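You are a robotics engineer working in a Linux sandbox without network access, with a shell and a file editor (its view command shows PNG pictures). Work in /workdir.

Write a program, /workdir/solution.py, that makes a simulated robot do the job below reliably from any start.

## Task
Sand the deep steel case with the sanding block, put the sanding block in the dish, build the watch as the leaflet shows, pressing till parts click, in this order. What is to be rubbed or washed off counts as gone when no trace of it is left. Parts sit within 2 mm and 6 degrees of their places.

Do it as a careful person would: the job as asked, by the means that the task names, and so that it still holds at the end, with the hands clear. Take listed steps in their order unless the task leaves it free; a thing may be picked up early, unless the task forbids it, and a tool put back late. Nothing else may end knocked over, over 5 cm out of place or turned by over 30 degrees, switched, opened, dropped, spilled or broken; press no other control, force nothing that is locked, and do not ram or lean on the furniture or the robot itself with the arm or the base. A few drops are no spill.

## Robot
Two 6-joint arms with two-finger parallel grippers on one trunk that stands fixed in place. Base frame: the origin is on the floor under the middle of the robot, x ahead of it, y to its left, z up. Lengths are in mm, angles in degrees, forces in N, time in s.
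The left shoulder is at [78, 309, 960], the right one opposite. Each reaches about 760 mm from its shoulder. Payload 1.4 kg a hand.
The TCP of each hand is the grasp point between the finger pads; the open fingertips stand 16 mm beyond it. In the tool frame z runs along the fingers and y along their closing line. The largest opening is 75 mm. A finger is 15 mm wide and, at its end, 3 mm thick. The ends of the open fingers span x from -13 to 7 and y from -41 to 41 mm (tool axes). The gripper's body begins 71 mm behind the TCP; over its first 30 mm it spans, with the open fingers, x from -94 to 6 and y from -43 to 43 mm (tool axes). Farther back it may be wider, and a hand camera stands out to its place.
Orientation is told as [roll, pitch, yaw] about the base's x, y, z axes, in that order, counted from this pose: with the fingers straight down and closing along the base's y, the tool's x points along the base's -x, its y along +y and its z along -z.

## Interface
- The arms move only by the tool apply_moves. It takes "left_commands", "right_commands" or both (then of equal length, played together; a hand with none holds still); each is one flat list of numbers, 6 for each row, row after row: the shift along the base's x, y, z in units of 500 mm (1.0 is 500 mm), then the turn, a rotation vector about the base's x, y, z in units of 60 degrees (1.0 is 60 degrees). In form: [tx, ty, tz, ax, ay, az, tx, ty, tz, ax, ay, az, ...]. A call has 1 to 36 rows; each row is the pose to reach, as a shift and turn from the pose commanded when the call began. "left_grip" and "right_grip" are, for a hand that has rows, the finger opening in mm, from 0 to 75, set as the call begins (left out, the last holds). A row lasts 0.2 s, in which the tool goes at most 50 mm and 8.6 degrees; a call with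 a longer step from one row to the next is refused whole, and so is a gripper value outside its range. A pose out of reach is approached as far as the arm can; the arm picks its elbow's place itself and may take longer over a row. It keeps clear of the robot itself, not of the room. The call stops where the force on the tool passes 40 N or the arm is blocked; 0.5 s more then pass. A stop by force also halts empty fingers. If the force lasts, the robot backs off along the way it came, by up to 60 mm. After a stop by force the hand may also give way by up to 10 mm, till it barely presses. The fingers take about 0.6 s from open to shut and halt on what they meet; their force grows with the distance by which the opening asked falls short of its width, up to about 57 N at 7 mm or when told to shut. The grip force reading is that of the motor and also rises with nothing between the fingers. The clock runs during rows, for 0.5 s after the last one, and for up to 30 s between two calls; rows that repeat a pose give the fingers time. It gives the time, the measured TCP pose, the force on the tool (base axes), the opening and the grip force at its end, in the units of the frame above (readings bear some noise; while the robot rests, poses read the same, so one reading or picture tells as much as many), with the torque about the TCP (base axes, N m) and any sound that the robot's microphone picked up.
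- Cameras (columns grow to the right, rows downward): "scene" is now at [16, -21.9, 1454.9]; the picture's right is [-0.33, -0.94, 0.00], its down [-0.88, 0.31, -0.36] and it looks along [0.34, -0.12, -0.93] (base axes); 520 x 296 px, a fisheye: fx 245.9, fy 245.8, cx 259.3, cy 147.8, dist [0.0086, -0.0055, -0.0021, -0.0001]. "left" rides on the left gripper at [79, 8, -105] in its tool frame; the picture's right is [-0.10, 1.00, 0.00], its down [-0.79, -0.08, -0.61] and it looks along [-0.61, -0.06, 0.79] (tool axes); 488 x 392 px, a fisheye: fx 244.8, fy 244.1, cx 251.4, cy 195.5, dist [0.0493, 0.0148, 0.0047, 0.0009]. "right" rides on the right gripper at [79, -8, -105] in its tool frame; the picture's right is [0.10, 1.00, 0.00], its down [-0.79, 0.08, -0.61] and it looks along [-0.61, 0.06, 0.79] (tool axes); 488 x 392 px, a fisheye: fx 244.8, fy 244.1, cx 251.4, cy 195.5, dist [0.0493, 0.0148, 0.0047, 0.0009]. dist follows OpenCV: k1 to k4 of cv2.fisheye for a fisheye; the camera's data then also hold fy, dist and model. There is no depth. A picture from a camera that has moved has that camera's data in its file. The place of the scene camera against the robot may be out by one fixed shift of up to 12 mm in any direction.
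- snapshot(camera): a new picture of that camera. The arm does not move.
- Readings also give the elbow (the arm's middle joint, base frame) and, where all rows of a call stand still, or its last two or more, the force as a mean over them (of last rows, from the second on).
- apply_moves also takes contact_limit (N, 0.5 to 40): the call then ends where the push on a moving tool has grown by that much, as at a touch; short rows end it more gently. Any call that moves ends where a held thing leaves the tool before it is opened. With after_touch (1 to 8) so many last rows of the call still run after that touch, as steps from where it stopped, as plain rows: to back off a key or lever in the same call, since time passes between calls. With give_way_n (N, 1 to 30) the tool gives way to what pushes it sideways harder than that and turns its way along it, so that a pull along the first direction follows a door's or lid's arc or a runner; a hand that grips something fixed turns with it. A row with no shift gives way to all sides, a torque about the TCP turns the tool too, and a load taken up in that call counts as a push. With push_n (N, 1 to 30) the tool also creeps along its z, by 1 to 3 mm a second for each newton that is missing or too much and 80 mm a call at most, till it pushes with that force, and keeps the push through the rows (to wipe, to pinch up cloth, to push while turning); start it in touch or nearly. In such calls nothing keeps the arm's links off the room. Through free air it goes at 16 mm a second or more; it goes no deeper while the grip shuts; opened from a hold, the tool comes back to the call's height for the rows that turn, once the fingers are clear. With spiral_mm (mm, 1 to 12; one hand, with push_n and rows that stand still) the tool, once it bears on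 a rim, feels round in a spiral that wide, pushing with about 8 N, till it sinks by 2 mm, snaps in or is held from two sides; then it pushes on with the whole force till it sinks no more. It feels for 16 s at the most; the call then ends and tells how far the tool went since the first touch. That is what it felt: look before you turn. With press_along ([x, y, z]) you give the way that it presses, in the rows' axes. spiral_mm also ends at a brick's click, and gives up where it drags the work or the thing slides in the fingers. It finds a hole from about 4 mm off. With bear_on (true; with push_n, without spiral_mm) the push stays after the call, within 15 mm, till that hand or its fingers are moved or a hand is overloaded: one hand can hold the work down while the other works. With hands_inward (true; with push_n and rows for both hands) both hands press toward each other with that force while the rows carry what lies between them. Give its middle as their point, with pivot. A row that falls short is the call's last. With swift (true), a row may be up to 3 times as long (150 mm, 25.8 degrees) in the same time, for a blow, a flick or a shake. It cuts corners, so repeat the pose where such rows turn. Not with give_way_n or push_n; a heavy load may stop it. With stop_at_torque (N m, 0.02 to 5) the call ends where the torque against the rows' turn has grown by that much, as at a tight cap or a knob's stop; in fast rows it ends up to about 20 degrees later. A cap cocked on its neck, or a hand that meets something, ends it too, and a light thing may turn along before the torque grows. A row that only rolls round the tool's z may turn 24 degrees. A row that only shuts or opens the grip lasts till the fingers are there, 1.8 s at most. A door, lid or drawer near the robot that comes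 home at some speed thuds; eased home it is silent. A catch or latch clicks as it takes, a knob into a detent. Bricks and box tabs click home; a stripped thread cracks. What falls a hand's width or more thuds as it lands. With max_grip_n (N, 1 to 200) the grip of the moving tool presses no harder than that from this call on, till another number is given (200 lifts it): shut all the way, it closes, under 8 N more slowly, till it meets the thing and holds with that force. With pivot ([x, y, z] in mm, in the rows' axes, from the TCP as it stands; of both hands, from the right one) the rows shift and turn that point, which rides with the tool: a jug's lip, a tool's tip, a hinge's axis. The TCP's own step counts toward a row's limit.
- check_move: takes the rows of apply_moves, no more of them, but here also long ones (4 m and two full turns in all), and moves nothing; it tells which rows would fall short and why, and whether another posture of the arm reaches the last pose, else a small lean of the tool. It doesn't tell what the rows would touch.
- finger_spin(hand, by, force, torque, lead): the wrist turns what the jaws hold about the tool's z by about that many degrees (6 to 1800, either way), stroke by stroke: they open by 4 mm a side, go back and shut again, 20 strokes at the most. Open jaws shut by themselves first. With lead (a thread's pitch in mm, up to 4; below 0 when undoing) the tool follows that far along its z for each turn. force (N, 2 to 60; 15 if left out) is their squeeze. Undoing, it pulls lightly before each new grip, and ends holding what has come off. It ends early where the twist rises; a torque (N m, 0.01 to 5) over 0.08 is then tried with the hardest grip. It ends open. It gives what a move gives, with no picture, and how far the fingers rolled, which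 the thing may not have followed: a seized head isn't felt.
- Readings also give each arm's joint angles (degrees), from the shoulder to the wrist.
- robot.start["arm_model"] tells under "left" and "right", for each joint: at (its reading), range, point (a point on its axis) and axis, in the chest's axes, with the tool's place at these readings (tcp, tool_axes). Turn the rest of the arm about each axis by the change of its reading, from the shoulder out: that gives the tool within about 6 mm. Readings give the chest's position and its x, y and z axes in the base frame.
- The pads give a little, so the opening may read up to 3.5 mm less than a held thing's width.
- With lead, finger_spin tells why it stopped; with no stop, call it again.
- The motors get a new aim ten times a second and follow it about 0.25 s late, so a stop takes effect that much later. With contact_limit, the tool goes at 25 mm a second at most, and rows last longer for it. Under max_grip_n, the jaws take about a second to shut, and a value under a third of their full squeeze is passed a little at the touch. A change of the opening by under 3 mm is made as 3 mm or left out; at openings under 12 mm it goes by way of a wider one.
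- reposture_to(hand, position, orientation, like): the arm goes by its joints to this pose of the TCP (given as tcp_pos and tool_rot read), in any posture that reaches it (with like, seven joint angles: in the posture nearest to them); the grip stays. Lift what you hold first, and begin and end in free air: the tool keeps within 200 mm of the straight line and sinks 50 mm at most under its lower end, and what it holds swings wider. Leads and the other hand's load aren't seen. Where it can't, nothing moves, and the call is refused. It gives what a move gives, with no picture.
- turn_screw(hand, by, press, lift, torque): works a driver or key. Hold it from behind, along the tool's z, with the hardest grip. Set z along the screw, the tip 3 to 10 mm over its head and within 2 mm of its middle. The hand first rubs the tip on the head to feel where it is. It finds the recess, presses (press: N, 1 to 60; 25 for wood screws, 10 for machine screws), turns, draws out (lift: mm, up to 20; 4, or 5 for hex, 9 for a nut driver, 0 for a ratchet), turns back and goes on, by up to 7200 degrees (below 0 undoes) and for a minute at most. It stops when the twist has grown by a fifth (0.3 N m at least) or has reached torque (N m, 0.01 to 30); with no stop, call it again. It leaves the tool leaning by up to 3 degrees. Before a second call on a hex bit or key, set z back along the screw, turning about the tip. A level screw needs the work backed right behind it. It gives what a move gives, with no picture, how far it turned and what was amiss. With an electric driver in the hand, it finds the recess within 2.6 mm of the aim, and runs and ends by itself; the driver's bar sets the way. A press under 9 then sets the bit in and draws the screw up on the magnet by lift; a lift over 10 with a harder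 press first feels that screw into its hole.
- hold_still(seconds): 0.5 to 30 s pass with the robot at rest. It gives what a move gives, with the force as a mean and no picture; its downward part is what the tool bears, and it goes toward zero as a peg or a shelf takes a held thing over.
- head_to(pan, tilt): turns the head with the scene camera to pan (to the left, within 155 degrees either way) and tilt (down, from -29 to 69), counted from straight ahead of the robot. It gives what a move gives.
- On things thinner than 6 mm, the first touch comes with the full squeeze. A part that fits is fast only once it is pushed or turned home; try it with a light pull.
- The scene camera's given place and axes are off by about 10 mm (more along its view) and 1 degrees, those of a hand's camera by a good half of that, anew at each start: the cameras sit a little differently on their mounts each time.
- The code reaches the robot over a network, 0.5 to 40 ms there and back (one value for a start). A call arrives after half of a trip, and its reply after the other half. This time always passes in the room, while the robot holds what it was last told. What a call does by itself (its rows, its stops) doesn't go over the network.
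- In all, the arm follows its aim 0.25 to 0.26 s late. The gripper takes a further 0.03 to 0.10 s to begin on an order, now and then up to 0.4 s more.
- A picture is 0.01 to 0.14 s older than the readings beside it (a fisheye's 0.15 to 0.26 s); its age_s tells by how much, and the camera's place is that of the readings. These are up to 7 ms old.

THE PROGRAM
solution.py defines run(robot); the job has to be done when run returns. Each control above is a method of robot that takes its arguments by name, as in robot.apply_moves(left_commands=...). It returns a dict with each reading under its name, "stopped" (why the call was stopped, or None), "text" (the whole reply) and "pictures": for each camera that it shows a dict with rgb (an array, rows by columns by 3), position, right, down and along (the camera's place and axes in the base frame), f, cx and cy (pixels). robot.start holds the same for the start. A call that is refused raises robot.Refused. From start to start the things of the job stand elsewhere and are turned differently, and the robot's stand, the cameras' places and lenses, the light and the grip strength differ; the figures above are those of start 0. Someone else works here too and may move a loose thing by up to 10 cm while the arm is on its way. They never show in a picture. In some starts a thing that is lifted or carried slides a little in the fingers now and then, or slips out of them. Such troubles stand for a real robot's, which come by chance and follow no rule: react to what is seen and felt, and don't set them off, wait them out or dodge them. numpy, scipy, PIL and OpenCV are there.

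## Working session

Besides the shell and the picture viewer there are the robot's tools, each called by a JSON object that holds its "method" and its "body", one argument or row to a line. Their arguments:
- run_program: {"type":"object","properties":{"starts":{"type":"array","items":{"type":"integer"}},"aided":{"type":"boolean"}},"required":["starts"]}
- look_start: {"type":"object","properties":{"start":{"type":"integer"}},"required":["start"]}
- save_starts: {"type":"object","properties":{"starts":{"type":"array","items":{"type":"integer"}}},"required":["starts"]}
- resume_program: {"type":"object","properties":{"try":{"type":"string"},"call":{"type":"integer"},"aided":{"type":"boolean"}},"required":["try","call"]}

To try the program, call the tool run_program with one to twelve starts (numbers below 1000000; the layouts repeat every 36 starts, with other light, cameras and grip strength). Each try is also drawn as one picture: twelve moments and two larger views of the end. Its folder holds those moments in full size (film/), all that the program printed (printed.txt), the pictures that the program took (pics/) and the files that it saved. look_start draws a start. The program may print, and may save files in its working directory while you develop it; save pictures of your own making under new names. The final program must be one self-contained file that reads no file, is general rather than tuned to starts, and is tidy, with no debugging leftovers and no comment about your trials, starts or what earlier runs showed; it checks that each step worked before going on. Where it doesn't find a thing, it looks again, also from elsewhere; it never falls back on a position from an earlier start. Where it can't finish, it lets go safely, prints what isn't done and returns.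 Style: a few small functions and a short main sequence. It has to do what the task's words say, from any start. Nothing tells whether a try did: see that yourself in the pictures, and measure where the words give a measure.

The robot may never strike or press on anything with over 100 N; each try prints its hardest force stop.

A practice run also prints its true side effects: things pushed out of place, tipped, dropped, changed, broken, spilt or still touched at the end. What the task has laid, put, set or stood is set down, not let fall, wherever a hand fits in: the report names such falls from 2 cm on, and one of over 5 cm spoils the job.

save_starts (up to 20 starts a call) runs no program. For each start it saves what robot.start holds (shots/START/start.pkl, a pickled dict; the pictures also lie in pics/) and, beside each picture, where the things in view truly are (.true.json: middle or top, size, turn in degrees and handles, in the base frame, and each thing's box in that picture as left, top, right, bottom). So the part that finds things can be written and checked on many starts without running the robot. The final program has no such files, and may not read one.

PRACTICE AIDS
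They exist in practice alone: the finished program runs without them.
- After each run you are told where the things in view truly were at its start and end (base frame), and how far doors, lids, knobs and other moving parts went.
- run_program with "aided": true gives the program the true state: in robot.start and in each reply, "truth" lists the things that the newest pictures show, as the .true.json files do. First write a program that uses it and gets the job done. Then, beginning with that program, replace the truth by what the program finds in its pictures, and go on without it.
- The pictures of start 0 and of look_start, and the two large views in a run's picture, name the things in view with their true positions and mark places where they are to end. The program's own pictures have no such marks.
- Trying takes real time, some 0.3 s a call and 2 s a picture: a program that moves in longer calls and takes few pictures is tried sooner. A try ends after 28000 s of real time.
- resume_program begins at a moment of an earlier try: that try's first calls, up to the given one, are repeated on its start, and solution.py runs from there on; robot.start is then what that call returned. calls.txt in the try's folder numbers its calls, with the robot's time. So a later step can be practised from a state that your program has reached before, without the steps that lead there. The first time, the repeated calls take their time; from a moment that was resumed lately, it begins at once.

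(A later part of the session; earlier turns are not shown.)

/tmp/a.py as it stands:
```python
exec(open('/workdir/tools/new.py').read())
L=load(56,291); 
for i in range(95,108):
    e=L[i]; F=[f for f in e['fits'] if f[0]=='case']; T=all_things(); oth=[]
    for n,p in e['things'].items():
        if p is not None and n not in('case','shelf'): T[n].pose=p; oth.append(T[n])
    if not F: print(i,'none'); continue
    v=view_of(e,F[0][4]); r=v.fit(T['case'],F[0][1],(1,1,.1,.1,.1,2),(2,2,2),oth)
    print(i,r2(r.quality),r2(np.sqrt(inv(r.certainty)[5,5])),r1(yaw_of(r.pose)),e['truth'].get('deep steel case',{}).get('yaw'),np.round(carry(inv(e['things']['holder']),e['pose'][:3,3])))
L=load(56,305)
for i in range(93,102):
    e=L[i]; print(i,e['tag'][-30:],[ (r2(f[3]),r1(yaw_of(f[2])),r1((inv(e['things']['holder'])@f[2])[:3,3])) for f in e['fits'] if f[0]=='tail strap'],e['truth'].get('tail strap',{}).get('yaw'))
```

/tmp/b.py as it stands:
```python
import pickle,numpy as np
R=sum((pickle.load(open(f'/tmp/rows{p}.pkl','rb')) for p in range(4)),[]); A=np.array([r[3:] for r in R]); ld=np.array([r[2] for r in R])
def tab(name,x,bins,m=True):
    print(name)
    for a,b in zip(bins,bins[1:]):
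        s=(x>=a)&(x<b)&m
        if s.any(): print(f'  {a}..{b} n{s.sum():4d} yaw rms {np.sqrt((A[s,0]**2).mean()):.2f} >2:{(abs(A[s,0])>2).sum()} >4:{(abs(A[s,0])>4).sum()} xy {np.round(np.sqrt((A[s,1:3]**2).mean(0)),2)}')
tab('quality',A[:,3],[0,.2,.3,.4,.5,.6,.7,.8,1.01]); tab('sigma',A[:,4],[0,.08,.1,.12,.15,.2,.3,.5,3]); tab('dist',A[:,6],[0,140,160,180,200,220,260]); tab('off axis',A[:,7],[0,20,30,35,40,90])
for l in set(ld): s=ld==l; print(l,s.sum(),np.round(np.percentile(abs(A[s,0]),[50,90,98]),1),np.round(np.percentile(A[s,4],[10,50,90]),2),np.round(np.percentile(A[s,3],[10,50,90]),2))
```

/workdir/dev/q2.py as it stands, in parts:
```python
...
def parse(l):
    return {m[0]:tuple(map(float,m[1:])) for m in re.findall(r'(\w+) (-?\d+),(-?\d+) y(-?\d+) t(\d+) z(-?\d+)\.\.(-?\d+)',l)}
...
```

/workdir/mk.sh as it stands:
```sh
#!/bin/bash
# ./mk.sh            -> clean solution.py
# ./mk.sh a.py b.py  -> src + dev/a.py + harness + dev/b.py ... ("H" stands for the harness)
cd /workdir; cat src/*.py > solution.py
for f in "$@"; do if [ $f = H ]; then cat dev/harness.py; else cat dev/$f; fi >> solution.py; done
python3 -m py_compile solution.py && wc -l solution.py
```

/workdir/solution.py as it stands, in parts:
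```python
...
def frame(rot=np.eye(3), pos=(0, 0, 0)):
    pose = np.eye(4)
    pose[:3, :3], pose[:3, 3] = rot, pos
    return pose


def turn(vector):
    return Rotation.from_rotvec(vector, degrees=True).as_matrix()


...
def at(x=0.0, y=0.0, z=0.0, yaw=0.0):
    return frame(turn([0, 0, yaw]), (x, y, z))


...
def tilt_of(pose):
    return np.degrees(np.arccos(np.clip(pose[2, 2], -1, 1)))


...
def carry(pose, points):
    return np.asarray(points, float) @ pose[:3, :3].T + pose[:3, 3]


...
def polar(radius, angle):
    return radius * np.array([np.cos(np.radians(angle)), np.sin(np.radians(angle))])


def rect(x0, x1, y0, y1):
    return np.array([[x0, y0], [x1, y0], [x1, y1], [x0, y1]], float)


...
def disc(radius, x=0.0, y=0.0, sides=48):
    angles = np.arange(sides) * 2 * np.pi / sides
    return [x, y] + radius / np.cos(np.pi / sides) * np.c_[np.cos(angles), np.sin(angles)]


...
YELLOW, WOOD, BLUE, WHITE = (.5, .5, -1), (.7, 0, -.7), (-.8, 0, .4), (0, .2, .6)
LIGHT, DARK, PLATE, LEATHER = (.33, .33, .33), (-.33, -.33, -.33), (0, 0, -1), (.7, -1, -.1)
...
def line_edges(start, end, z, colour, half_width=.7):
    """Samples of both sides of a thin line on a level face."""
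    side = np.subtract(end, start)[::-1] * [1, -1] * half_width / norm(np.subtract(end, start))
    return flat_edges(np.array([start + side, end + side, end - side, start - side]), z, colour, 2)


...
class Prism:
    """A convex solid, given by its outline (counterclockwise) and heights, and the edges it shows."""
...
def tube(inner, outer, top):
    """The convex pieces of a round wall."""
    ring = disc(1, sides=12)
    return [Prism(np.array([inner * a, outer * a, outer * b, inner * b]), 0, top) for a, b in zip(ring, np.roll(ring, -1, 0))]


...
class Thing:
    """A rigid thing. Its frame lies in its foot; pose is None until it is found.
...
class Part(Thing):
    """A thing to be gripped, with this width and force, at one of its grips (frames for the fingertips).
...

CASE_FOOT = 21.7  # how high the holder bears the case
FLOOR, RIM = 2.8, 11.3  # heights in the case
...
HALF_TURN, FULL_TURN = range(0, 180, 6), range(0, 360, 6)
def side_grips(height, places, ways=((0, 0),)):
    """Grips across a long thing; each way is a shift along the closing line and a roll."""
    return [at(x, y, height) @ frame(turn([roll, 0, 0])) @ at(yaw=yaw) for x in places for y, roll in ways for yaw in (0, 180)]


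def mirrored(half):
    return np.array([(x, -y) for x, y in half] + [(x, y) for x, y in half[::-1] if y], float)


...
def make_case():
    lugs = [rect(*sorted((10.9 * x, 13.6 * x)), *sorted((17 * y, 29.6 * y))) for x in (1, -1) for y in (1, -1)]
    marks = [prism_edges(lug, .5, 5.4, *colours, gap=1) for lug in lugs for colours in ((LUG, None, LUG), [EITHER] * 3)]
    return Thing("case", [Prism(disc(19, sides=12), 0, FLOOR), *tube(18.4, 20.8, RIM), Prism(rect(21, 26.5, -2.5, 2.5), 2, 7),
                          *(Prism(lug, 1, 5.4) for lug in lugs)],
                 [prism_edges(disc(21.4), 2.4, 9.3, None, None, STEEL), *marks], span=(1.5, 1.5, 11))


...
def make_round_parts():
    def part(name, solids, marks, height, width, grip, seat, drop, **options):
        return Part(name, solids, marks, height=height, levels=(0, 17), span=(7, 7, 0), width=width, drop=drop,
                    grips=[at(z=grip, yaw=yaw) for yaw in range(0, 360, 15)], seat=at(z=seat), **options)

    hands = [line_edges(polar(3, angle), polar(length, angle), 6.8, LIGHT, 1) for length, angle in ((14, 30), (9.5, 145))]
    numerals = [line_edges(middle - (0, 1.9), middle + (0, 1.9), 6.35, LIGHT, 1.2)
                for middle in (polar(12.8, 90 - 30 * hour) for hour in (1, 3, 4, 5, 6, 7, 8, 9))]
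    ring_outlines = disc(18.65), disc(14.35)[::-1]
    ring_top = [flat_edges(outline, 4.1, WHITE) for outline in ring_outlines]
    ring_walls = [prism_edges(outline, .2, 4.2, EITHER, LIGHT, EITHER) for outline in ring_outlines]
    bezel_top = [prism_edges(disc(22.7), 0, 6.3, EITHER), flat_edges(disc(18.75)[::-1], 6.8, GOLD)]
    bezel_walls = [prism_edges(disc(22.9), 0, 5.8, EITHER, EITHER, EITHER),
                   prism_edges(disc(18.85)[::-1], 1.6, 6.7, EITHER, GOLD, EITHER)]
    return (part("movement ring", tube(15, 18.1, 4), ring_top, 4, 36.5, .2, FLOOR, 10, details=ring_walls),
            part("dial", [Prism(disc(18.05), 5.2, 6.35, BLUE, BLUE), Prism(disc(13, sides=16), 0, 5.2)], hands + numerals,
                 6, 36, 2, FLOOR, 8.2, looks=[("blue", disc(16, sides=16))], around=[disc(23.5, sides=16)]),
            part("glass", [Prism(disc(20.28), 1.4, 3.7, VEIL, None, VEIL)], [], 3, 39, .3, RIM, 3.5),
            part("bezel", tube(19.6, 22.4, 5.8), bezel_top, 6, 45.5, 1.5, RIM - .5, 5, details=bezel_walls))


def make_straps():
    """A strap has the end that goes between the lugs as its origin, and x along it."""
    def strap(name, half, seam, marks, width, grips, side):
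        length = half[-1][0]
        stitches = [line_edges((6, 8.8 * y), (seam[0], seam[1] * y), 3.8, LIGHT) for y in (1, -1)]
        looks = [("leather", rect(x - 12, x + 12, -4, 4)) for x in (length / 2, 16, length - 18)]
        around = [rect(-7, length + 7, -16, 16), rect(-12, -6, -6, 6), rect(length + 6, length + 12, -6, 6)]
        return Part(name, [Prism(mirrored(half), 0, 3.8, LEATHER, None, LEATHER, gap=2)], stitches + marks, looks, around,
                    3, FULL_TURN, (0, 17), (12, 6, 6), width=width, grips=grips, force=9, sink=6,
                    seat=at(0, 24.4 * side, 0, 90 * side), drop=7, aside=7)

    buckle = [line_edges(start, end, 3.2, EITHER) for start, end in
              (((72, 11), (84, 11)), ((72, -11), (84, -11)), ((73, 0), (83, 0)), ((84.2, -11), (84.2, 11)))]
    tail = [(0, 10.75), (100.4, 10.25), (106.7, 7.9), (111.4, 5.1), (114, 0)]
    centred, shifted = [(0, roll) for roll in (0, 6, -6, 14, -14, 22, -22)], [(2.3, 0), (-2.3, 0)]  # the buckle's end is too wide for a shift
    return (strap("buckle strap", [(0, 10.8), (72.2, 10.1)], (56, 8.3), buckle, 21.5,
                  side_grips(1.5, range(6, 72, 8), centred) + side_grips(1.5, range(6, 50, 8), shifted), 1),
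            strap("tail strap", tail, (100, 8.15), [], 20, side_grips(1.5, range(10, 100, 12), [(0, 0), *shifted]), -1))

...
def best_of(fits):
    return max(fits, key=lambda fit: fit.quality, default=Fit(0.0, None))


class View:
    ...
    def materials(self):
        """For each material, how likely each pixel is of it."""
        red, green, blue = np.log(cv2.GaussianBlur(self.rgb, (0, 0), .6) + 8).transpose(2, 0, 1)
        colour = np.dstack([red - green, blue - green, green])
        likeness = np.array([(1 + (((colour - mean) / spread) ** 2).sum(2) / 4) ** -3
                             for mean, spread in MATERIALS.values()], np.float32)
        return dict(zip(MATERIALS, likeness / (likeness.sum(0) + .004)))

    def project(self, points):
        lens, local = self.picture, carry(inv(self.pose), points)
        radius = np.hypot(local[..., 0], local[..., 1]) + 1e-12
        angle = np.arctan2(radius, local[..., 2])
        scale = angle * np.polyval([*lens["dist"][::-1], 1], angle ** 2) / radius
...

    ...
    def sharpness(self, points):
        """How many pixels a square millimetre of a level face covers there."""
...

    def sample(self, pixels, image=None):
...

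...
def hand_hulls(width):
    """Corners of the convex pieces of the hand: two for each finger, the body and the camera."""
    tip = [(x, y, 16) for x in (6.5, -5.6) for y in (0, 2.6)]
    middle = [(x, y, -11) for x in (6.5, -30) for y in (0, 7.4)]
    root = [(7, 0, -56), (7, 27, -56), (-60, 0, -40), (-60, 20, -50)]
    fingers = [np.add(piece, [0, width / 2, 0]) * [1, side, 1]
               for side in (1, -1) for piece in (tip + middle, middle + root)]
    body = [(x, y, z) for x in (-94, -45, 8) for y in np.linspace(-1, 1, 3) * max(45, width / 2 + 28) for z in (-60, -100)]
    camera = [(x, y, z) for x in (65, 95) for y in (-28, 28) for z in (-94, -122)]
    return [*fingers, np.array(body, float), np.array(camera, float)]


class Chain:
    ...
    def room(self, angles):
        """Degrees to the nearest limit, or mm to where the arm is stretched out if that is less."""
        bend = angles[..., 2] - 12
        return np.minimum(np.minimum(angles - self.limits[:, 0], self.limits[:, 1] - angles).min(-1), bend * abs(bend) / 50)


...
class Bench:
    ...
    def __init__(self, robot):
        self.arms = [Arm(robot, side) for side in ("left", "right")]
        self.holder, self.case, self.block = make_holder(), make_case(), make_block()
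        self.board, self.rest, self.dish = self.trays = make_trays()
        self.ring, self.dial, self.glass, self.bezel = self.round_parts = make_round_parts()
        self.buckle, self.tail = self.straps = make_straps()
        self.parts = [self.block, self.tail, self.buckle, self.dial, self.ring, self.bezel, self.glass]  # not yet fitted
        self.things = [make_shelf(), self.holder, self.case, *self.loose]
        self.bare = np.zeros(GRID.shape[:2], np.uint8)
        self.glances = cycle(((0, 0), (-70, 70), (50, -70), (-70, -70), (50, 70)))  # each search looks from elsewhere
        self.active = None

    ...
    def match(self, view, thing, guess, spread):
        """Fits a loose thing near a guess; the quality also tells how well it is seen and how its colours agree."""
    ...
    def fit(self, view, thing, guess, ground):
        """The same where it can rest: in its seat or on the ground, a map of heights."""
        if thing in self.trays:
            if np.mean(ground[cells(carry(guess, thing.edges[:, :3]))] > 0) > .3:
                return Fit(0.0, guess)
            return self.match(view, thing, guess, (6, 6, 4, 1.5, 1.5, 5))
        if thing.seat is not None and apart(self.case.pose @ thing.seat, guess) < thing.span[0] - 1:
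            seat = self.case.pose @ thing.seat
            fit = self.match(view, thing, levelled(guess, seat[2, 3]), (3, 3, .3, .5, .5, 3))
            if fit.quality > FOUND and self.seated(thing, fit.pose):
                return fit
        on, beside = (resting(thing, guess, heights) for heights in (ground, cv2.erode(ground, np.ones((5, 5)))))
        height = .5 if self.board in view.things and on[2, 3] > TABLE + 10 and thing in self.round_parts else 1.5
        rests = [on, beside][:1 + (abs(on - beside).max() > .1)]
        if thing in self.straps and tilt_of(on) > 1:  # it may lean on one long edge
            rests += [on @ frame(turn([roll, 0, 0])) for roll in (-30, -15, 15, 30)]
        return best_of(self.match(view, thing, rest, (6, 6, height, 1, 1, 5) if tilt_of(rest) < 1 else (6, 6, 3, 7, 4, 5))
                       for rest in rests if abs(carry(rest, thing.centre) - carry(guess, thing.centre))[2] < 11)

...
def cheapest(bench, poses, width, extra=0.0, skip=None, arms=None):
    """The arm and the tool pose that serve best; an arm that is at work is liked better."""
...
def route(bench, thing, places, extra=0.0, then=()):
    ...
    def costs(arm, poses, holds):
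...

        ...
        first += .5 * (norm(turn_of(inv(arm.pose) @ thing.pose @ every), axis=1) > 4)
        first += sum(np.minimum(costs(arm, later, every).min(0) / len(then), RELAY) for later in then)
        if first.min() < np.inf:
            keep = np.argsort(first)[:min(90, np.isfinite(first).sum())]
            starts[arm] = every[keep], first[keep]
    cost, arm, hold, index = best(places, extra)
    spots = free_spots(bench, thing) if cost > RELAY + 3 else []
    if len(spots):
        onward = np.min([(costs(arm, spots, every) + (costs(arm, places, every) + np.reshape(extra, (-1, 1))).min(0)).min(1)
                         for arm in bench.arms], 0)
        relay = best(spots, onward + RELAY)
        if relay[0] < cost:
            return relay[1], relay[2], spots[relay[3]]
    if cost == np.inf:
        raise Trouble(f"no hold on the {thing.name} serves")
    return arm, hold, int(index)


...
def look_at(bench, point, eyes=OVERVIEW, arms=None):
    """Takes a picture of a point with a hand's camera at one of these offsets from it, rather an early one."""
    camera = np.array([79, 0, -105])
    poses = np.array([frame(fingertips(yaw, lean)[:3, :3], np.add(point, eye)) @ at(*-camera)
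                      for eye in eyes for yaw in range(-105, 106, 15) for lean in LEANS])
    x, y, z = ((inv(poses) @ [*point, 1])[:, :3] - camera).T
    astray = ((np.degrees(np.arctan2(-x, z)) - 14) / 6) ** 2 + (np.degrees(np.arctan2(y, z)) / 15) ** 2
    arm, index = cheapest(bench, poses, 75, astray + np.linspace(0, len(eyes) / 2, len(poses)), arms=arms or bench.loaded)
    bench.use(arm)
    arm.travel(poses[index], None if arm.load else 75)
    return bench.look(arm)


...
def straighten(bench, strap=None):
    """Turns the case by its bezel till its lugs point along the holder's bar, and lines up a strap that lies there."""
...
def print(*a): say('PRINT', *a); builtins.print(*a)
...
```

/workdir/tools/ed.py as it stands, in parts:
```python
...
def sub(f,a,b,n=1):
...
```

```bash
cd /workdir; cat src/30_view.py src/35_search.py
```

```text
# ------------------------------------------------------------------ pictures

TABLE_COLOUR = np.array([130.0, 152.0, 182.0])  # pictures are balanced so that the table looks like this
# Each material's log(red / green), log(blue / green) and log(green), and how much these vary
MATERIALS = {"table": ((-.13, .16, 5.0), (.04, .05, .35)), "yellow": ((.02, -.7, 5.3), (.08, .2, .4)),
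             "dark": ((-.03, .05, 4.4), (.04, .07, .3)), "wood": ((.14, -.19, 4.85), (.045, .055, .6)),
             "leather": ((.165, -.03, 4.3), (.05, .045, .35)), "white": ((-.03, .03, 5.45), (.04, .05, .2)),
             "blue": ((-.3, .45, 4.4), (.11, .13, .35)), "grey": ((.02, -.07, 5.0), (.04, .05, .15))}


def colour_balance(view):
    """The gain that gives the table, the bluest of the large things in view, its colour."""
    colours = view.picture["rgb"][view.hidden == 0] + 1.0
    colours = colours[colours.sum(1) > 200]
    blueness = (colours[:, 2] - colours[:, 0]) / colours.sum(1)
    return TABLE_COLOUR / np.median(colours[blueness > np.percentile(blueness, 85)], 0)


def camera_pose(picture):
    left, _, right = np.linalg.svd(np.array([picture["right"], picture["down"], picture["along"]]).T)
    return frame(left @ right, picture["position"])


class Fit(NamedTuple):
    quality: float  # the share of the thing's edges that show at this pose
    pose: np.ndarray
    certainty: np.ndarray = None  # the inverse of the pose's covariance


def best_of(fits):
    return max(fits, key=lambda fit: fit.quality, default=Fit(0.0, None))


class View:
    """A fisheye picture with the camera's pose in the room."""

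    def __init__(self, picture, pose, balance=1.0, angles=None):
        self.picture, self.pose, self.balance, self.angles = picture, pose, balance, angles
        self.things = []  # those that were seen in it
        self.hidden = (cv2.blur(picture["rgb"].max(2), (5, 5)) < 4).astype(np.uint8)
        self.hidden = cv2.dilate(self.hidden, np.ones((9, 9)))

    @cached_property
    def rgb(self):
        return (self.picture["rgb"] * self.balance).astype(np.float32)

    @cached_property
    def materials(self):
        """For each material, how likely each pixel is of it."""
        red, green, blue = np.log(cv2.GaussianBlur(self.rgb, (0, 0), .6) + 8).transpose(2, 0, 1)
        colour = np.dstack([red - green, blue - green, green])
        likeness = np.array([(1 + (((colour - mean) / spread) ** 2).sum(2) / 4) ** -3
                             for mean, spread in MATERIALS.values()], np.float32)
        return dict(zip(MATERIALS, likeness / (likeness.sum(0) + .004)))

    def project(self, points):
        lens, local = self.picture, carry(inv(self.pose), points)
        radius = np.hypot(local[..., 0], local[..., 1]) + 1e-12
        angle = np.arctan2(radius, local[..., 2])
        scale = angle * np.polyval([*lens["dist"][::-1], 1], angle ** 2) / radius
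        return local[..., :2] * scale[..., None] * [lens["f"], lens["fy"]] + [lens["cx"], lens["cy"]]

    def hide(self, corners):
        hull = cv2.convexHull(np.round(self.project(corners)).astype(np.int32))
        cv2.fillConvexPoly(self.hidden, hull, 1)
        cv2.polylines(self.hidden, [hull], True, 1, 4)

    def shows(self, pixels):
        column, row = np.moveaxis(np.round(pixels).astype(int), -1, 0)
        rows, columns = self.hidden.shape
        inside = (column > 3) & (column < columns - 4) & (row > 3) & (row < rows - 4)
        return inside & (self.hidden[row * inside, column * inside] == 0)

    def sharpness(self, points):
        """How many pixels a square millimetre of a level face covers there."""
        sight = self.pose[:3, 3] - points
        return self.shows(self.project(points)) * self.picture["f"] ** 2 * sight[..., 2] / norm(sight, axis=-1) ** 3

    def sample(self, pixels, image=None):
        return cv2.remap(self.rgb if image is None else image, pixels.astype(np.float32), None, cv2.INTER_CUBIC,
                         borderMode=cv2.BORDER_REPLICATE)

    def visible_edges(self, thing, pose, others):
        """The thing's edge samples that the camera can see, and how many it could see at best."""
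        eye = carry(inv(pose), self.pose[:3, 3])
        sight = thing.edges[:, :3] - eye
        edges = thing.edges[(thing.edges[:, 6:9] * sight).sum(1) * (thing.edges[:, 9:12] * sight).sum(1) < 0]
        for solid in thing.solids:
            edges = edges[~solid.hides(edges[:, :3], eye, -.4)]
        possible = len(edges)
        edges = edges[self.shows(self.project(carry(pose, edges[:, :3])))]
        for other in others:
            back = inv(other.pose)
            for solid in other.solids:
                edges = edges[~solid.hides(carry(back @ pose, edges[:, :3]), carry(back, self.pose[:3, 3]), -.3)]
        return edges, possible

    def contrasts(self, edges, pose, reach):
        """Each edge sample's pixel and normal, and how strongly the edge shows at steps along that normal."""
        points = carry(pose, edges[:, :3])
        pixels = self.project(points)
        along, out = (self.project(points + .1 * edges[:, k:k + 3] @ pose[:3, :3].T) - pixels for k in (3, 12))
        along /= norm(along, axis=1)[:, None] + 1e-12
        normal = along[:, ::-1] * [1, -1]
        normal *= np.sign((out * normal).sum(1))[:, None]
        steps = np.arange(-reach - 2.5, reach + 2.6, .5)
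        line = pixels[:, None] + steps[:, None] * normal[:, None]
        profile = np.mean([self.sample(line + side * along[:, None]) for side in (-1.3, 0, 1.3)], 0)
        colour, blur = edges[:, None, 15:], 1.0
        if colour.max() > 2:
            hue, light = colour - colour.mean(2, keepdims=True), profile.mean(2, keepdims=True)
            hue = hue - profile + light
            colour, blur = 2 * hue / (norm(hue, axis=2, keepdims=True) + 10) + np.interp(light, [55, 100], [.8, 0]), 2.0
        change = -2 * gaussian_filter1d(profile, blur, axis=1, order=1, mode="nearest")
        return pixels, normal, steps, np.where(colour.any(2), (change * colour).sum(2), norm(change, axis=2) / 1.7)

    def trace(self, edges, pose, reach):
        """Looks for each edge sample within so many pixels: gives its place, normal and strength."""
        pixels, normal, steps, score = self.contrasts(edges, pose, reach)
        peaks = np.maximum(score, 0) * (score >= np.roll(score, 1, 1)) * (score > np.roll(score, -1, 1))
        best = 4 + np.argmax((np.sqrt(peaks) * np.exp(-.5 * (steps / reach) ** 2))[:, 4:-4], 1)
        rows = np.arange(len(best))
        before, peak, after = (score[rows, best + k] for k in (-1, 0, 1))
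        fine = np.clip(.5 * (before - after) / np.minimum(before - 2 * peak + after, -1e-6), -1, 1)
        return pixels + (steps[best] + .5 * fine)[:, None] * normal, normal, peaks[rows, best]

    def vote(self, thing, guess, others):
        """Shifts and turns a guess in its own plane to where most edges show."""
        edges, _ = self.visible_edges(thing, guess, others)
        if len(edges) < 6:
            return guess
        pixels, normal, steps, score = self.contrasts(edges, guess, max(2 * thing.span[0], thing.span[2]) + 2)
        centred = guess @ at(*thing.centre)
        rates = [((self.project(carry(centred @ at(*unit), edges[:, :3] - thing.centre)) - pixels) * normal).sum(1)
                 for unit in np.eye(4)[[0, 1, 3]]]
        moves = np.stack(np.meshgrid(*(np.arange(-most, most + .1, .5) for most in thing.span)), -1).reshape(-1, 3)
        index = np.clip(2 * (moves @ rates - steps[0]) + .5, 0, len(steps) - 1).astype(int)
        support = np.tanh(score.clip(0) / 8)[np.arange(len(edges)), index].sum(1)
        x, y, yaw = moves[np.argmax(support * (1 - .06 * ((moves / np.maximum(thing.span, 1)) ** 2).sum(1)))]
        return centred @ at(x, y, 0, yaw) @ at(*-thing.centre)

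    def fit(self, thing, guess, spread, reaches=(5, 3, 2, 2), others=(), least=.35):
        """Fits the thing's edges; spread is the doubt of the guess (shifts, then turns, in its axes).

        The quality suffers where less than the least share of the edges is in sight.
        """
        state, doubt = np.zeros(6), np.array(spread, float) ** -2

        def pose(values):
            return guess @ frame(turn(values[3:]), values[:3])

        def misses(values):
            return ((self.project(carry(pose(values), edges[:, :3])) - pixels) * normal).sum(1)

        for reach in reaches:
            edges, possible = self.visible_edges(thing, pose(state), others)
            if len(edges) < 6:
                return Fit(0.0, guess, np.diag(doubt))
            pixels, normal, strength = self.trace(edges, pose(state), reach)
            for _ in range(4):
                miss = misses(state)
                slope = np.array([misses(state + 1e-3 * unit) - miss for unit in np.eye(6)]) * 1e3
                weight = np.clip(strength / 8, 0, 1) ** 2 / (1 + (4 * miss / reach) ** 2) ** 2 * 4 / reach ** 2
                certainty = slope * weight @ slope.T + np.diag(doubt)
                state -= np.linalg.solve(certainty, slope @ (weight * miss) + doubt * state)
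        found = (abs(misses(state)) < .8) & (strength > 3)
        return Fit(found.sum() / max(len(found), least * possible), pose(state), certainty)



# ------------------------------------------------------------------ searching

CELL = 2.0
GRID = np.stack(np.meshgrid(np.arange(100, 800, CELL), np.arange(-650, 550, CELL), indexing="ij"), -1)


def cells(points):
    """Indices of the map's cells under these points."""
    index = np.clip((points[..., :2] - GRID[0, 0]) / CELL + .5, 0, np.subtract(GRID.shape[:2], 1)).astype(int)
    return index[..., 0], index[..., 1]


def level(z):
    return np.dstack([GRID, np.full(GRID.shape[:2], z)])


def agreement(thing, shares):
    """How well the shares of the materials along a thing's outlines agree with its looks."""
    return np.prod([share if wanted else (1 - .7 * share) ** 2 for (*_, wanted), share in zip(thing.looks, shares)], 0)


def by_colours(view, thing, pixels, clear):
    """Rows of x, y, yaw and how well the colours there agree with the thing's looks; pixels are those of the map."""
    maps = {material: np.where(clear, view.sample(pixels, view.materials[material]), .3) for material, *_ in thing.looks}
    material, points, _ = thing.looks[0]
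    starts = GRID[maps[material] > .5]
    starts, found = starts[::len(starts) // 2500 + 1], []
    for yaw in thing.yaws:
        spin = turn([0, 0, yaw])[:2, :2].T
        origins = starts - points[0] @ spin
        shares = [maps[material][cells(origins[:, None] + spots @ spin)].mean(1) for material, spots, _ in thing.looks]
        found.append(np.c_[origins, np.full(len(origins), yaw), agreement(thing, shares)])
    return np.vstack(found)


def slopes(picture):
    """A map's gradients, as complex numbers."""
    picture = cv2.GaussianBlur(picture, (0, 0), .6)
    return np.gradient(picture, axis=0) + 1j * np.gradient(picture, axis=1)


def circled(directions, radius, order):
    """How well a map of directions points to each cell from a circle round it; with order 2, to it or away."""
    offsets = CELL * (np.arange(-14, 15)[:, None] + 1j * np.arange(-14, 15))
    band = np.exp(-(abs(offsets) - radius) ** 2 / 4)
    return fftconvolve(directions, band / band.sum() * np.exp(-1j * order * np.angle(offsets)), "same").real


def by_roundness(view, thing, pixels, clear):
    """The same for a round part that shines or is clear: how well the edges there follow its outline."""
    picture = view.sample(pixels)
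    slope = slopes(picture - .85 * picture.mean(2, keepdims=True))
    scores = circled(clear * (slope ** 2).sum(2) / ((abs(slope) ** 2).sum(2) + 1.5), thing.width / 2, 2)
    return np.dstack([GRID, 0 * scores, scores])[scores > .3]


def glass_on_table(view):
    """On the bare table the glass shows only by a faint step to green, which runs all round its rim."""
    points = level(TABLE + 2.5)
    pixels = view.project(points)
    table = view.sample(pixels, cv2.erode(cv2.blur(view.materials["table"], (5, 5)), np.ones((3, 3)))) > .5
    slope = slopes(view.sample(pixels, cv2.GaussianBlur(np.log(view.rgb + 8) @ np.float32([-25, 100, -75]), (0, 0), 1)))
    scores = circled(table * (view.sharpness(points) > .15) * slope / np.sqrt(abs(slope) ** 2 + .04), 20.5, 1).clip(0)
    near = norm(GRID - GRID.reshape(-1, 2)[scores.argmax()], axis=2) < 5
    return Fit(scores.max() ** 2, at(*np.average(GRID[near], 0, scores[near] ** 6 + 1e-9), TABLE))


def likely_poses(view, thing, z):
    """A few poses at this height where the view looks most like the thing."""
    points, best = level(z + thing.height), []
    found = (by_colours if thing.looks else by_roundness)(view, thing, view.project(points), view.sharpness(points) > .15)
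    while len(best) < 6 and found[:, 3].max(initial=0) > .12:
        x, y, yaw, score = found[found[:, 3].argmax()]
        best.append(Fit(score * min(view.sharpness(np.array([[x, y, z]]))[0], 1) ** .3, at(x, y, z, yaw)))
        found = found[(norm(found[:, :2] - [x, y], axis=1) > 12) | (abs(wrap(found[:, 2] - yaw)) > 40)]
    return best


def height_map(things):
    """How high these things stand over the table."""
    heights = np.zeros(GRID.shape[:2], np.float32)
    solids = [carry(thing.pose, solid.corners) for thing in things for solid in thing.solids]
    for corners in sorted(solids, key=lambda corners: corners[:, 2].mean()):
        outline = np.round((corners[:, 1::-1] - GRID[0, 0, ::-1]) / CELL * 16).astype(np.int32)
        cv2.fillConvexPoly(heights, cv2.convexHull(outline), max(corners[1::2, 2].mean() - TABLE, 1), shift=4)
    return heights


def resting(thing, pose, heights):
    """The pose in which the thing rests on these heights, under or over its given one."""
    middle = thing.edges[:, :2].mean(0)
    sole = np.vstack([(thing.edges[:, :2] - middle) * share for share in (.5, .95)])
    centre = levelled(pose @ at(*middle), TABLE)
    under = heights[cells(carry(centre, np.c_[sole, 0 * sole[:, 0]]))]
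    rise_x, rise_y, z = linprog([0, 0, 1], -np.c_[sole, np.ones(len(sole))], -under, bounds=[(-.6, .6)] * 2 + [(0, None)]).x
    return centre @ frame(turn(np.degrees(np.arctan([rise_y, -rise_x, 0]))), z * UP) @ at(*-middle)


def likeness(view, thing, pose):
    """How well the colours at this pose agree with the thing's looks; what is hidden counts half in its favour."""
    shares = []
    for material, points, wanted in thing.looks:
        pixels = view.project(carry(pose, np.c_[points, np.full(len(points), thing.height)]))
        seen = view.sample(pixels[None], view.materials[material])[0, view.shows(pixels)].clip(0, 1)
        shares.append((seen.sum() + (.7 if wanted else .1)) / (len(seen) + 1))
    return np.sqrt(agreement(thing, shares))


def golden(view, pose):
    """The share of the bezel's top that is of its colour."""
    pixels = view.project(carry(pose, np.insert(disc(20.7), 2, 6.7, 1)))
    shares = view.sample(pixels[None], view.materials["wood"] + view.materials["yellow"])[0, view.shows(pixels)]
    return shares.sum() / max(len(shares), 1)


def turned_to_twelve(view, pose):
    """The dial's pose with y toward twelve o'clock, from its hands at ten past ten and its ring of numerals."""
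    def brightness(marks):
        radius, angle, z = np.transpose(marks)
        angles = np.radians(yaws[:, None] + angle)
        pixels = view.project(carry(pose, np.dstack([radius * np.cos(angles), radius * np.sin(angles), z + 0 * angles])))
        shown = view.shows(pixels)
        return (view.sample(pixels)[..., 0] * shown).sum(1) / np.maximum(shown.sum(1), 1)

    yaws = np.arange(0, 360, .5)
    hands = brightness([(radius, angle, 6.8) for radius in range(3, 10) for angle in (30, 145)])
    numerals = brightness([(radius, angle, 6.35) for radius in (11.7, 12.7, 13.7) for angle in range(0, 360, 30)])
    return pose @ at(yaw=yaws[np.argmax(gaussian_filter1d(hands + 3 * numerals, 4, mode="wrap"))])
```

```bash
cd /workdir
./mk.sh; awk 'length > 120 {print FILENAME":"FNR": "length}' src/*.py; python3 - <<'P'
import ast,re
s=open('/workdir/solution.py').read(); t=ast.parse(s)
names=set()
for n in ast.walk(t):
    if isinstance(n,(ast.FunctionDef,ast.ClassDef)): names.add(n.name)
    if isinstance(n,ast.Name) and isinstance(n.ctx,ast.Store): names.add(n.id)
    if isinstance(n,ast.Attribute) and isinstance(n.ctx,ast.Store): names.add(n.attr)
    if isinstance(n,ast.alias): names.add(n.asname or n.name)
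    if isinstance(n,ast.arg): names.add(n.arg)
print([n for n in sorted(names) if len(re.findall(r'\b'+n+r'\b',s))<2])
P
python3 -m pyflakes solution.py 2>&1 | head
```

```text
1713 solution.py
src/20_shapes.py:68: 126
src/25_things.py:11: 127
src/25_things.py:39: 126
src/25_things.py:72: 122
src/25_things.py:82: 122
src/25_things.py:95: 122
src/25_things.py:102: 142
src/35_search.py:26: 121
src/35_search.py:73: 122
src/35_search.py:97: 124
src/35_search.py:123: 121
src/40_arm.py:41: 123
src/40_arm.py:92: 124
src/50_bench.py:17: 121
src/50_bench.py:145: 122
src/60_plan.py:107: 124
src/70_handle.py:19: 122
[]
python3.13: No module named pyflakes
```

```bash
cd /workdir; python3 - <<'P'
exec(open('tools/ed.py').read())
sub('20','''    ring = disc(1, sides=12)
    return [Prism(np.array([inner * a, outer * a, outer * b, inner * b]), 0, top) for a, b in zip(ring, np.roll(ring, -1, 0))]''',
'''    ring = disc(1, sides=12)
    return [Prism(np.array([inner * a, outer * a, outer * b, inner * b]), 0, top)
            for a, b in zip(ring, np.roll(ring, -1, 0))]''')
sub('25','''    return [at(x, y, height) @ frame(turn([roll, 0, 0])) @ at(yaw=yaw) for x in places for y, roll in ways for yaw in (0, 180)]''',
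'''    return [at(x, y, height) @ frame(turn([roll, 0, 0])) @ at(yaw=yaw)
            for x in places for y, roll in ways for yaw in (0, 180)]''')
sub('25','''    return Thing("case", [Prism(disc(19, sides=12), 0, FLOOR), *tube(18.4, 20.8, RIM), Prism(rect(21, 26.5, -2.5, 2.5), 2, 7),
                          *(Prism(lug, 1, 5.4) for lug in lugs)],
''','''    crown = Prism(rect(21, 26.5, -2.5, 2.5), 2, 7)
    return Thing("case", [Prism(disc(19, sides=12), 0, FLOOR), *tube(18.4, 20.8, RIM), crown,
                          *(Prism(lug, 1, 5.4) for lug in lugs)],
''')
sub('25','''    hands = [line_edges(polar(3, angle), polar(length, angle), 6.8, LIGHT, 1) for length, angle in ((14, 30), (9.5, 145))]''',
'''    hands = [line_edges(polar(3, angle), polar(length, angle), 6.8, LIGHT, 1)
             for length, angle in ((14, 30), (9.5, 145))]''')
sub('25','''            part("dial", [Prism(disc(18.05), 5.2, 6.35, BLUE, BLUE), Prism(disc(13, sides=16), 0, 5.2)], hands + numerals,
                 6, 36, 2, FLOOR, 8.2, looks=[("blue", disc(16, sides=16))], around=[disc(23.5, sides=16)]),''',
'''            part("dial", [Prism(disc(18.05), 5.2, 6.35, BLUE, BLUE), Prism(disc(13, sides=16), 0, 5.2)],
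                 hands + numerals, 6, 36, 2, FLOOR, 8.2,
                 looks=[("blue", disc(16, sides=16))], around=[disc(23.5, sides=16)]),''')
sub('25','''        return Part(name, [Prism(mirrored(half), 0, 3.8, LEATHER, None, LEATHER, gap=2)], stitches + marks, looks, around,
                    3, FULL_TURN, (0, 17), (12, 6, 6), width=width, grips=grips, force=9, sink=6,''',
'''        return Part(name, [Prism(mirrored(half), 0, 3.8, LEATHER, None, LEATHER, gap=2)], stitches + marks, looks,
                    around, 3, FULL_TURN, (0, 17), (12, 6, 6), width=width, grips=grips, force=9, sink=6,''')
sub('25','''    centred, shifted = [(0, roll) for roll in (0, 6, -6, 14, -14, 22, -22)], [(2.3, 0), (-2.3, 0)]  # the buckle's end is too wide for a shift''',
'''    centred = [(0, roll) for roll in (0, 6, -6, 14, -14, 22, -22)]
    shifted = [(2.3, 0), (-2.3, 0)]  # the buckle's end is too wide for these''')
sub('35','''    maps = {material: np.where(clear, view.sample(pixels, view.materials[material]), .3) for material, *_ in thing.looks}''',
'''    maps = {material: np.where(clear, view.sample(pixels, view.materials[material]), .3)
            for material, *_ in thing.looks}''')
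sub('35','''    found = (by_colours if thing.looks else by_roundness)(view, thing, view.project(points), view.sharpness(points) > .15)''',
'''    method = by_colours if thing.looks else by_roundness
    found = method(view, thing, view.project(points), view.sharpness(points) > .15)''')
sub('35','''    rise_x, rise_y, z = linprog([0, 0, 1], -np.c_[sole, np.ones(len(sole))], -under, bounds=[(-.6, .6)] * 2 + [(0, None)]).x''',
'''    bounds = (-.6, .6), (-.6, .6), (0, None)
    rise_x, rise_y, z = linprog([0, 0, 1], -np.c_[sole, np.ones(len(sole))], -under, bounds=bounds).x''')
sub('35','''        pixels = view.project(carry(pose, np.dstack([radius * np.cos(angles), radius * np.sin(angles), z + 0 * angles])))''',
'''        points = np.dstack([radius * np.cos(angles), radius * np.sin(angles), z + 0 * angles])
        pixels = view.project(carry(pose, points))''')
sub('40','''    body = [(x, y, z) for x in (-94, -45, 8) for y in np.linspace(-1, 1, 3) * max(45, width / 2 + 28) for z in (-60, -100)]''',
'''    half = max(45, width / 2 + 28)
    body = [(x, y, z) for x in (-94, -45, 8) for y in (-half, 0, half) for z in (-60, -100)]''')
sub('40','''        bend = angles[..., 2] - 12
        return np.minimum(np.minimum(angles - self.limits[:, 0], self.limits[:, 1] - angles).min(-1), bend * abs(bend) / 50)''',
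'''        to_limit = np.minimum(angles - self.limits[:, 0], self.limits[:, 1] - angles).min(-1)
        bend = angles[..., 2] - 12
        return np.minimum(to_limit, bend * abs(bend) / 50)''')
sub('50','''        self.parts = [self.block, self.tail, self.buckle, self.dial, self.ring, self.bezel, self.glass]  # not yet fitted''',
'''        self.parts = [self.block, self.tail, self.buckle, self.dial, self.ring, self.bezel, self.glass]  # still loose''')
sub('50','''        return best_of(self.match(view, thing, rest, (6, 6, height, 1, 1, 5) if tilt_of(rest) < 1 else (6, 6, 3, 7, 4, 5))
                       for rest in rests if abs(carry(rest, thing.centre) - carry(guess, thing.centre))[2] < 11)''',
'''        flat, leaning = (6, 6, height, 1, 1, 5), (6, 6, 3, 7, 4, 5)
        return best_of(self.match(view, thing, rest, flat if tilt_of(rest) < 1 else leaning)
                       for rest in rests if abs(carry(rest, thing.centre) - carry(guess, thing.centre))[2] < 11)''')
sub('60','''        onward = np.min([(costs(arm, spots, every) + (costs(arm, places, every) + np.reshape(extra, (-1, 1))).min(0)).min(1)
                         for arm in bench.arms], 0)''',
'''        at_place = {arm: (costs(arm, places, every) + np.reshape(extra, (-1, 1))).min(0) for arm in bench.arms}
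        onward = np.min([(costs(arm, spots, every) + at_place[arm]).min(1) for arm in bench.arms], 0)''')
sub('70','''    arm, index = cheapest(bench, poses, 75, astray + np.linspace(0, len(eyes) / 2, len(poses)), arms=arms or bench.loaded)''',
'''    order = np.linspace(0, len(eyes) / 2, len(poses))
    arm, index = cheapest(bench, poses, 75, astray + order, arms=arms or bench.loaded)''')
import glob,re
for p in sorted(glob.glob('src/*.py')):
    s=open(p).read().strip('\n')+'\n'
    if s.startswith('# ---') or s.startswith(('def ','class ','CASE_FOOT')): s=('\n\n' if not s.startswith('CASE_FOOT') else '\n\n')+s
    open(p,'w').write(s)
P
./mk.sh; awk 'length > 120 {print FILENAME":"FNR": "length}' src/*.py; grep -n -B3 -A1 '^# ---' solution.py | grep -v '^--' | cut -c1-80 | head -60; diff <(cat /tmp/src_059/*.py) solution.py | grep -c '^[<>]'
```

```text
1728 solution.py
12-from scipy.signal import fftconvolve
13-from scipy.spatial.transform import Rotation
14-
15:# ------------------------------------------------------------------ frames (
16-
103-    return [x, y] + radius / np.cos(np.pi / sides) * np.c_[np.cos(angles), n
104-
105-
106:# ------------------------------------------------------------------ shapes
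107-
332-            strap("tail strap", tail, (100, 8.15), [], 20, side_grips(1.5, r
333-
334-
335:# ------------------------------------------------------------------ picture
336-
501-        return Fit(found.sum() / max(len(found), least * possible), pose(sta
502-
503-
504:# ------------------------------------------------------------------ searchi
505-
635-    return pose @ at(yaw=yaws[np.argmax(gaussian_filter1d(hands + 3 * numera
636-
637-
638:# ------------------------------------------------------------------ the arm
639-
910-        return self.chain.forward(angles + give * min(1, most / norm(rates[:
911-
912-
913:# ------------------------------------------------------------------ what li
914-
1101-        return height_map(self.others(skip)), unknown
1102-
1103-
1104:# ------------------------------------------------------------------ planni
1105-
1215-    return arm, hold, int(index)
1216-
1217-
1218:# ------------------------------------------------------------------ lookin
1219-
1278-        raise Trouble(f"the {thing.name} is not to be seen")
1279-
1280-
1281:# ------------------------------------------------------------------ handli
1282-
1477-    arm.rise(25, 6)
1478-
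1479-
1480:# ------------------------------------------------------------------ the jo
1481-
66
```

```bash
cd /workdir; rm -rf /tmp/src_061; cp -r src /tmp/src_061; cp solution.py /tmp/clean_061.py; tail -5 solution.py; grep -c "HARNESS" solution.py; df -h /workdir | tail -1
```

```text
    for arm in bench.arms:
        try:
            persist(finish, bench, arm, tries=3)
        except Defeat as failure:
            print(f"{failure}; not done: taking the {arm.side} hand away")
0
/dev/vda        252G   14G   68G  17% /
```

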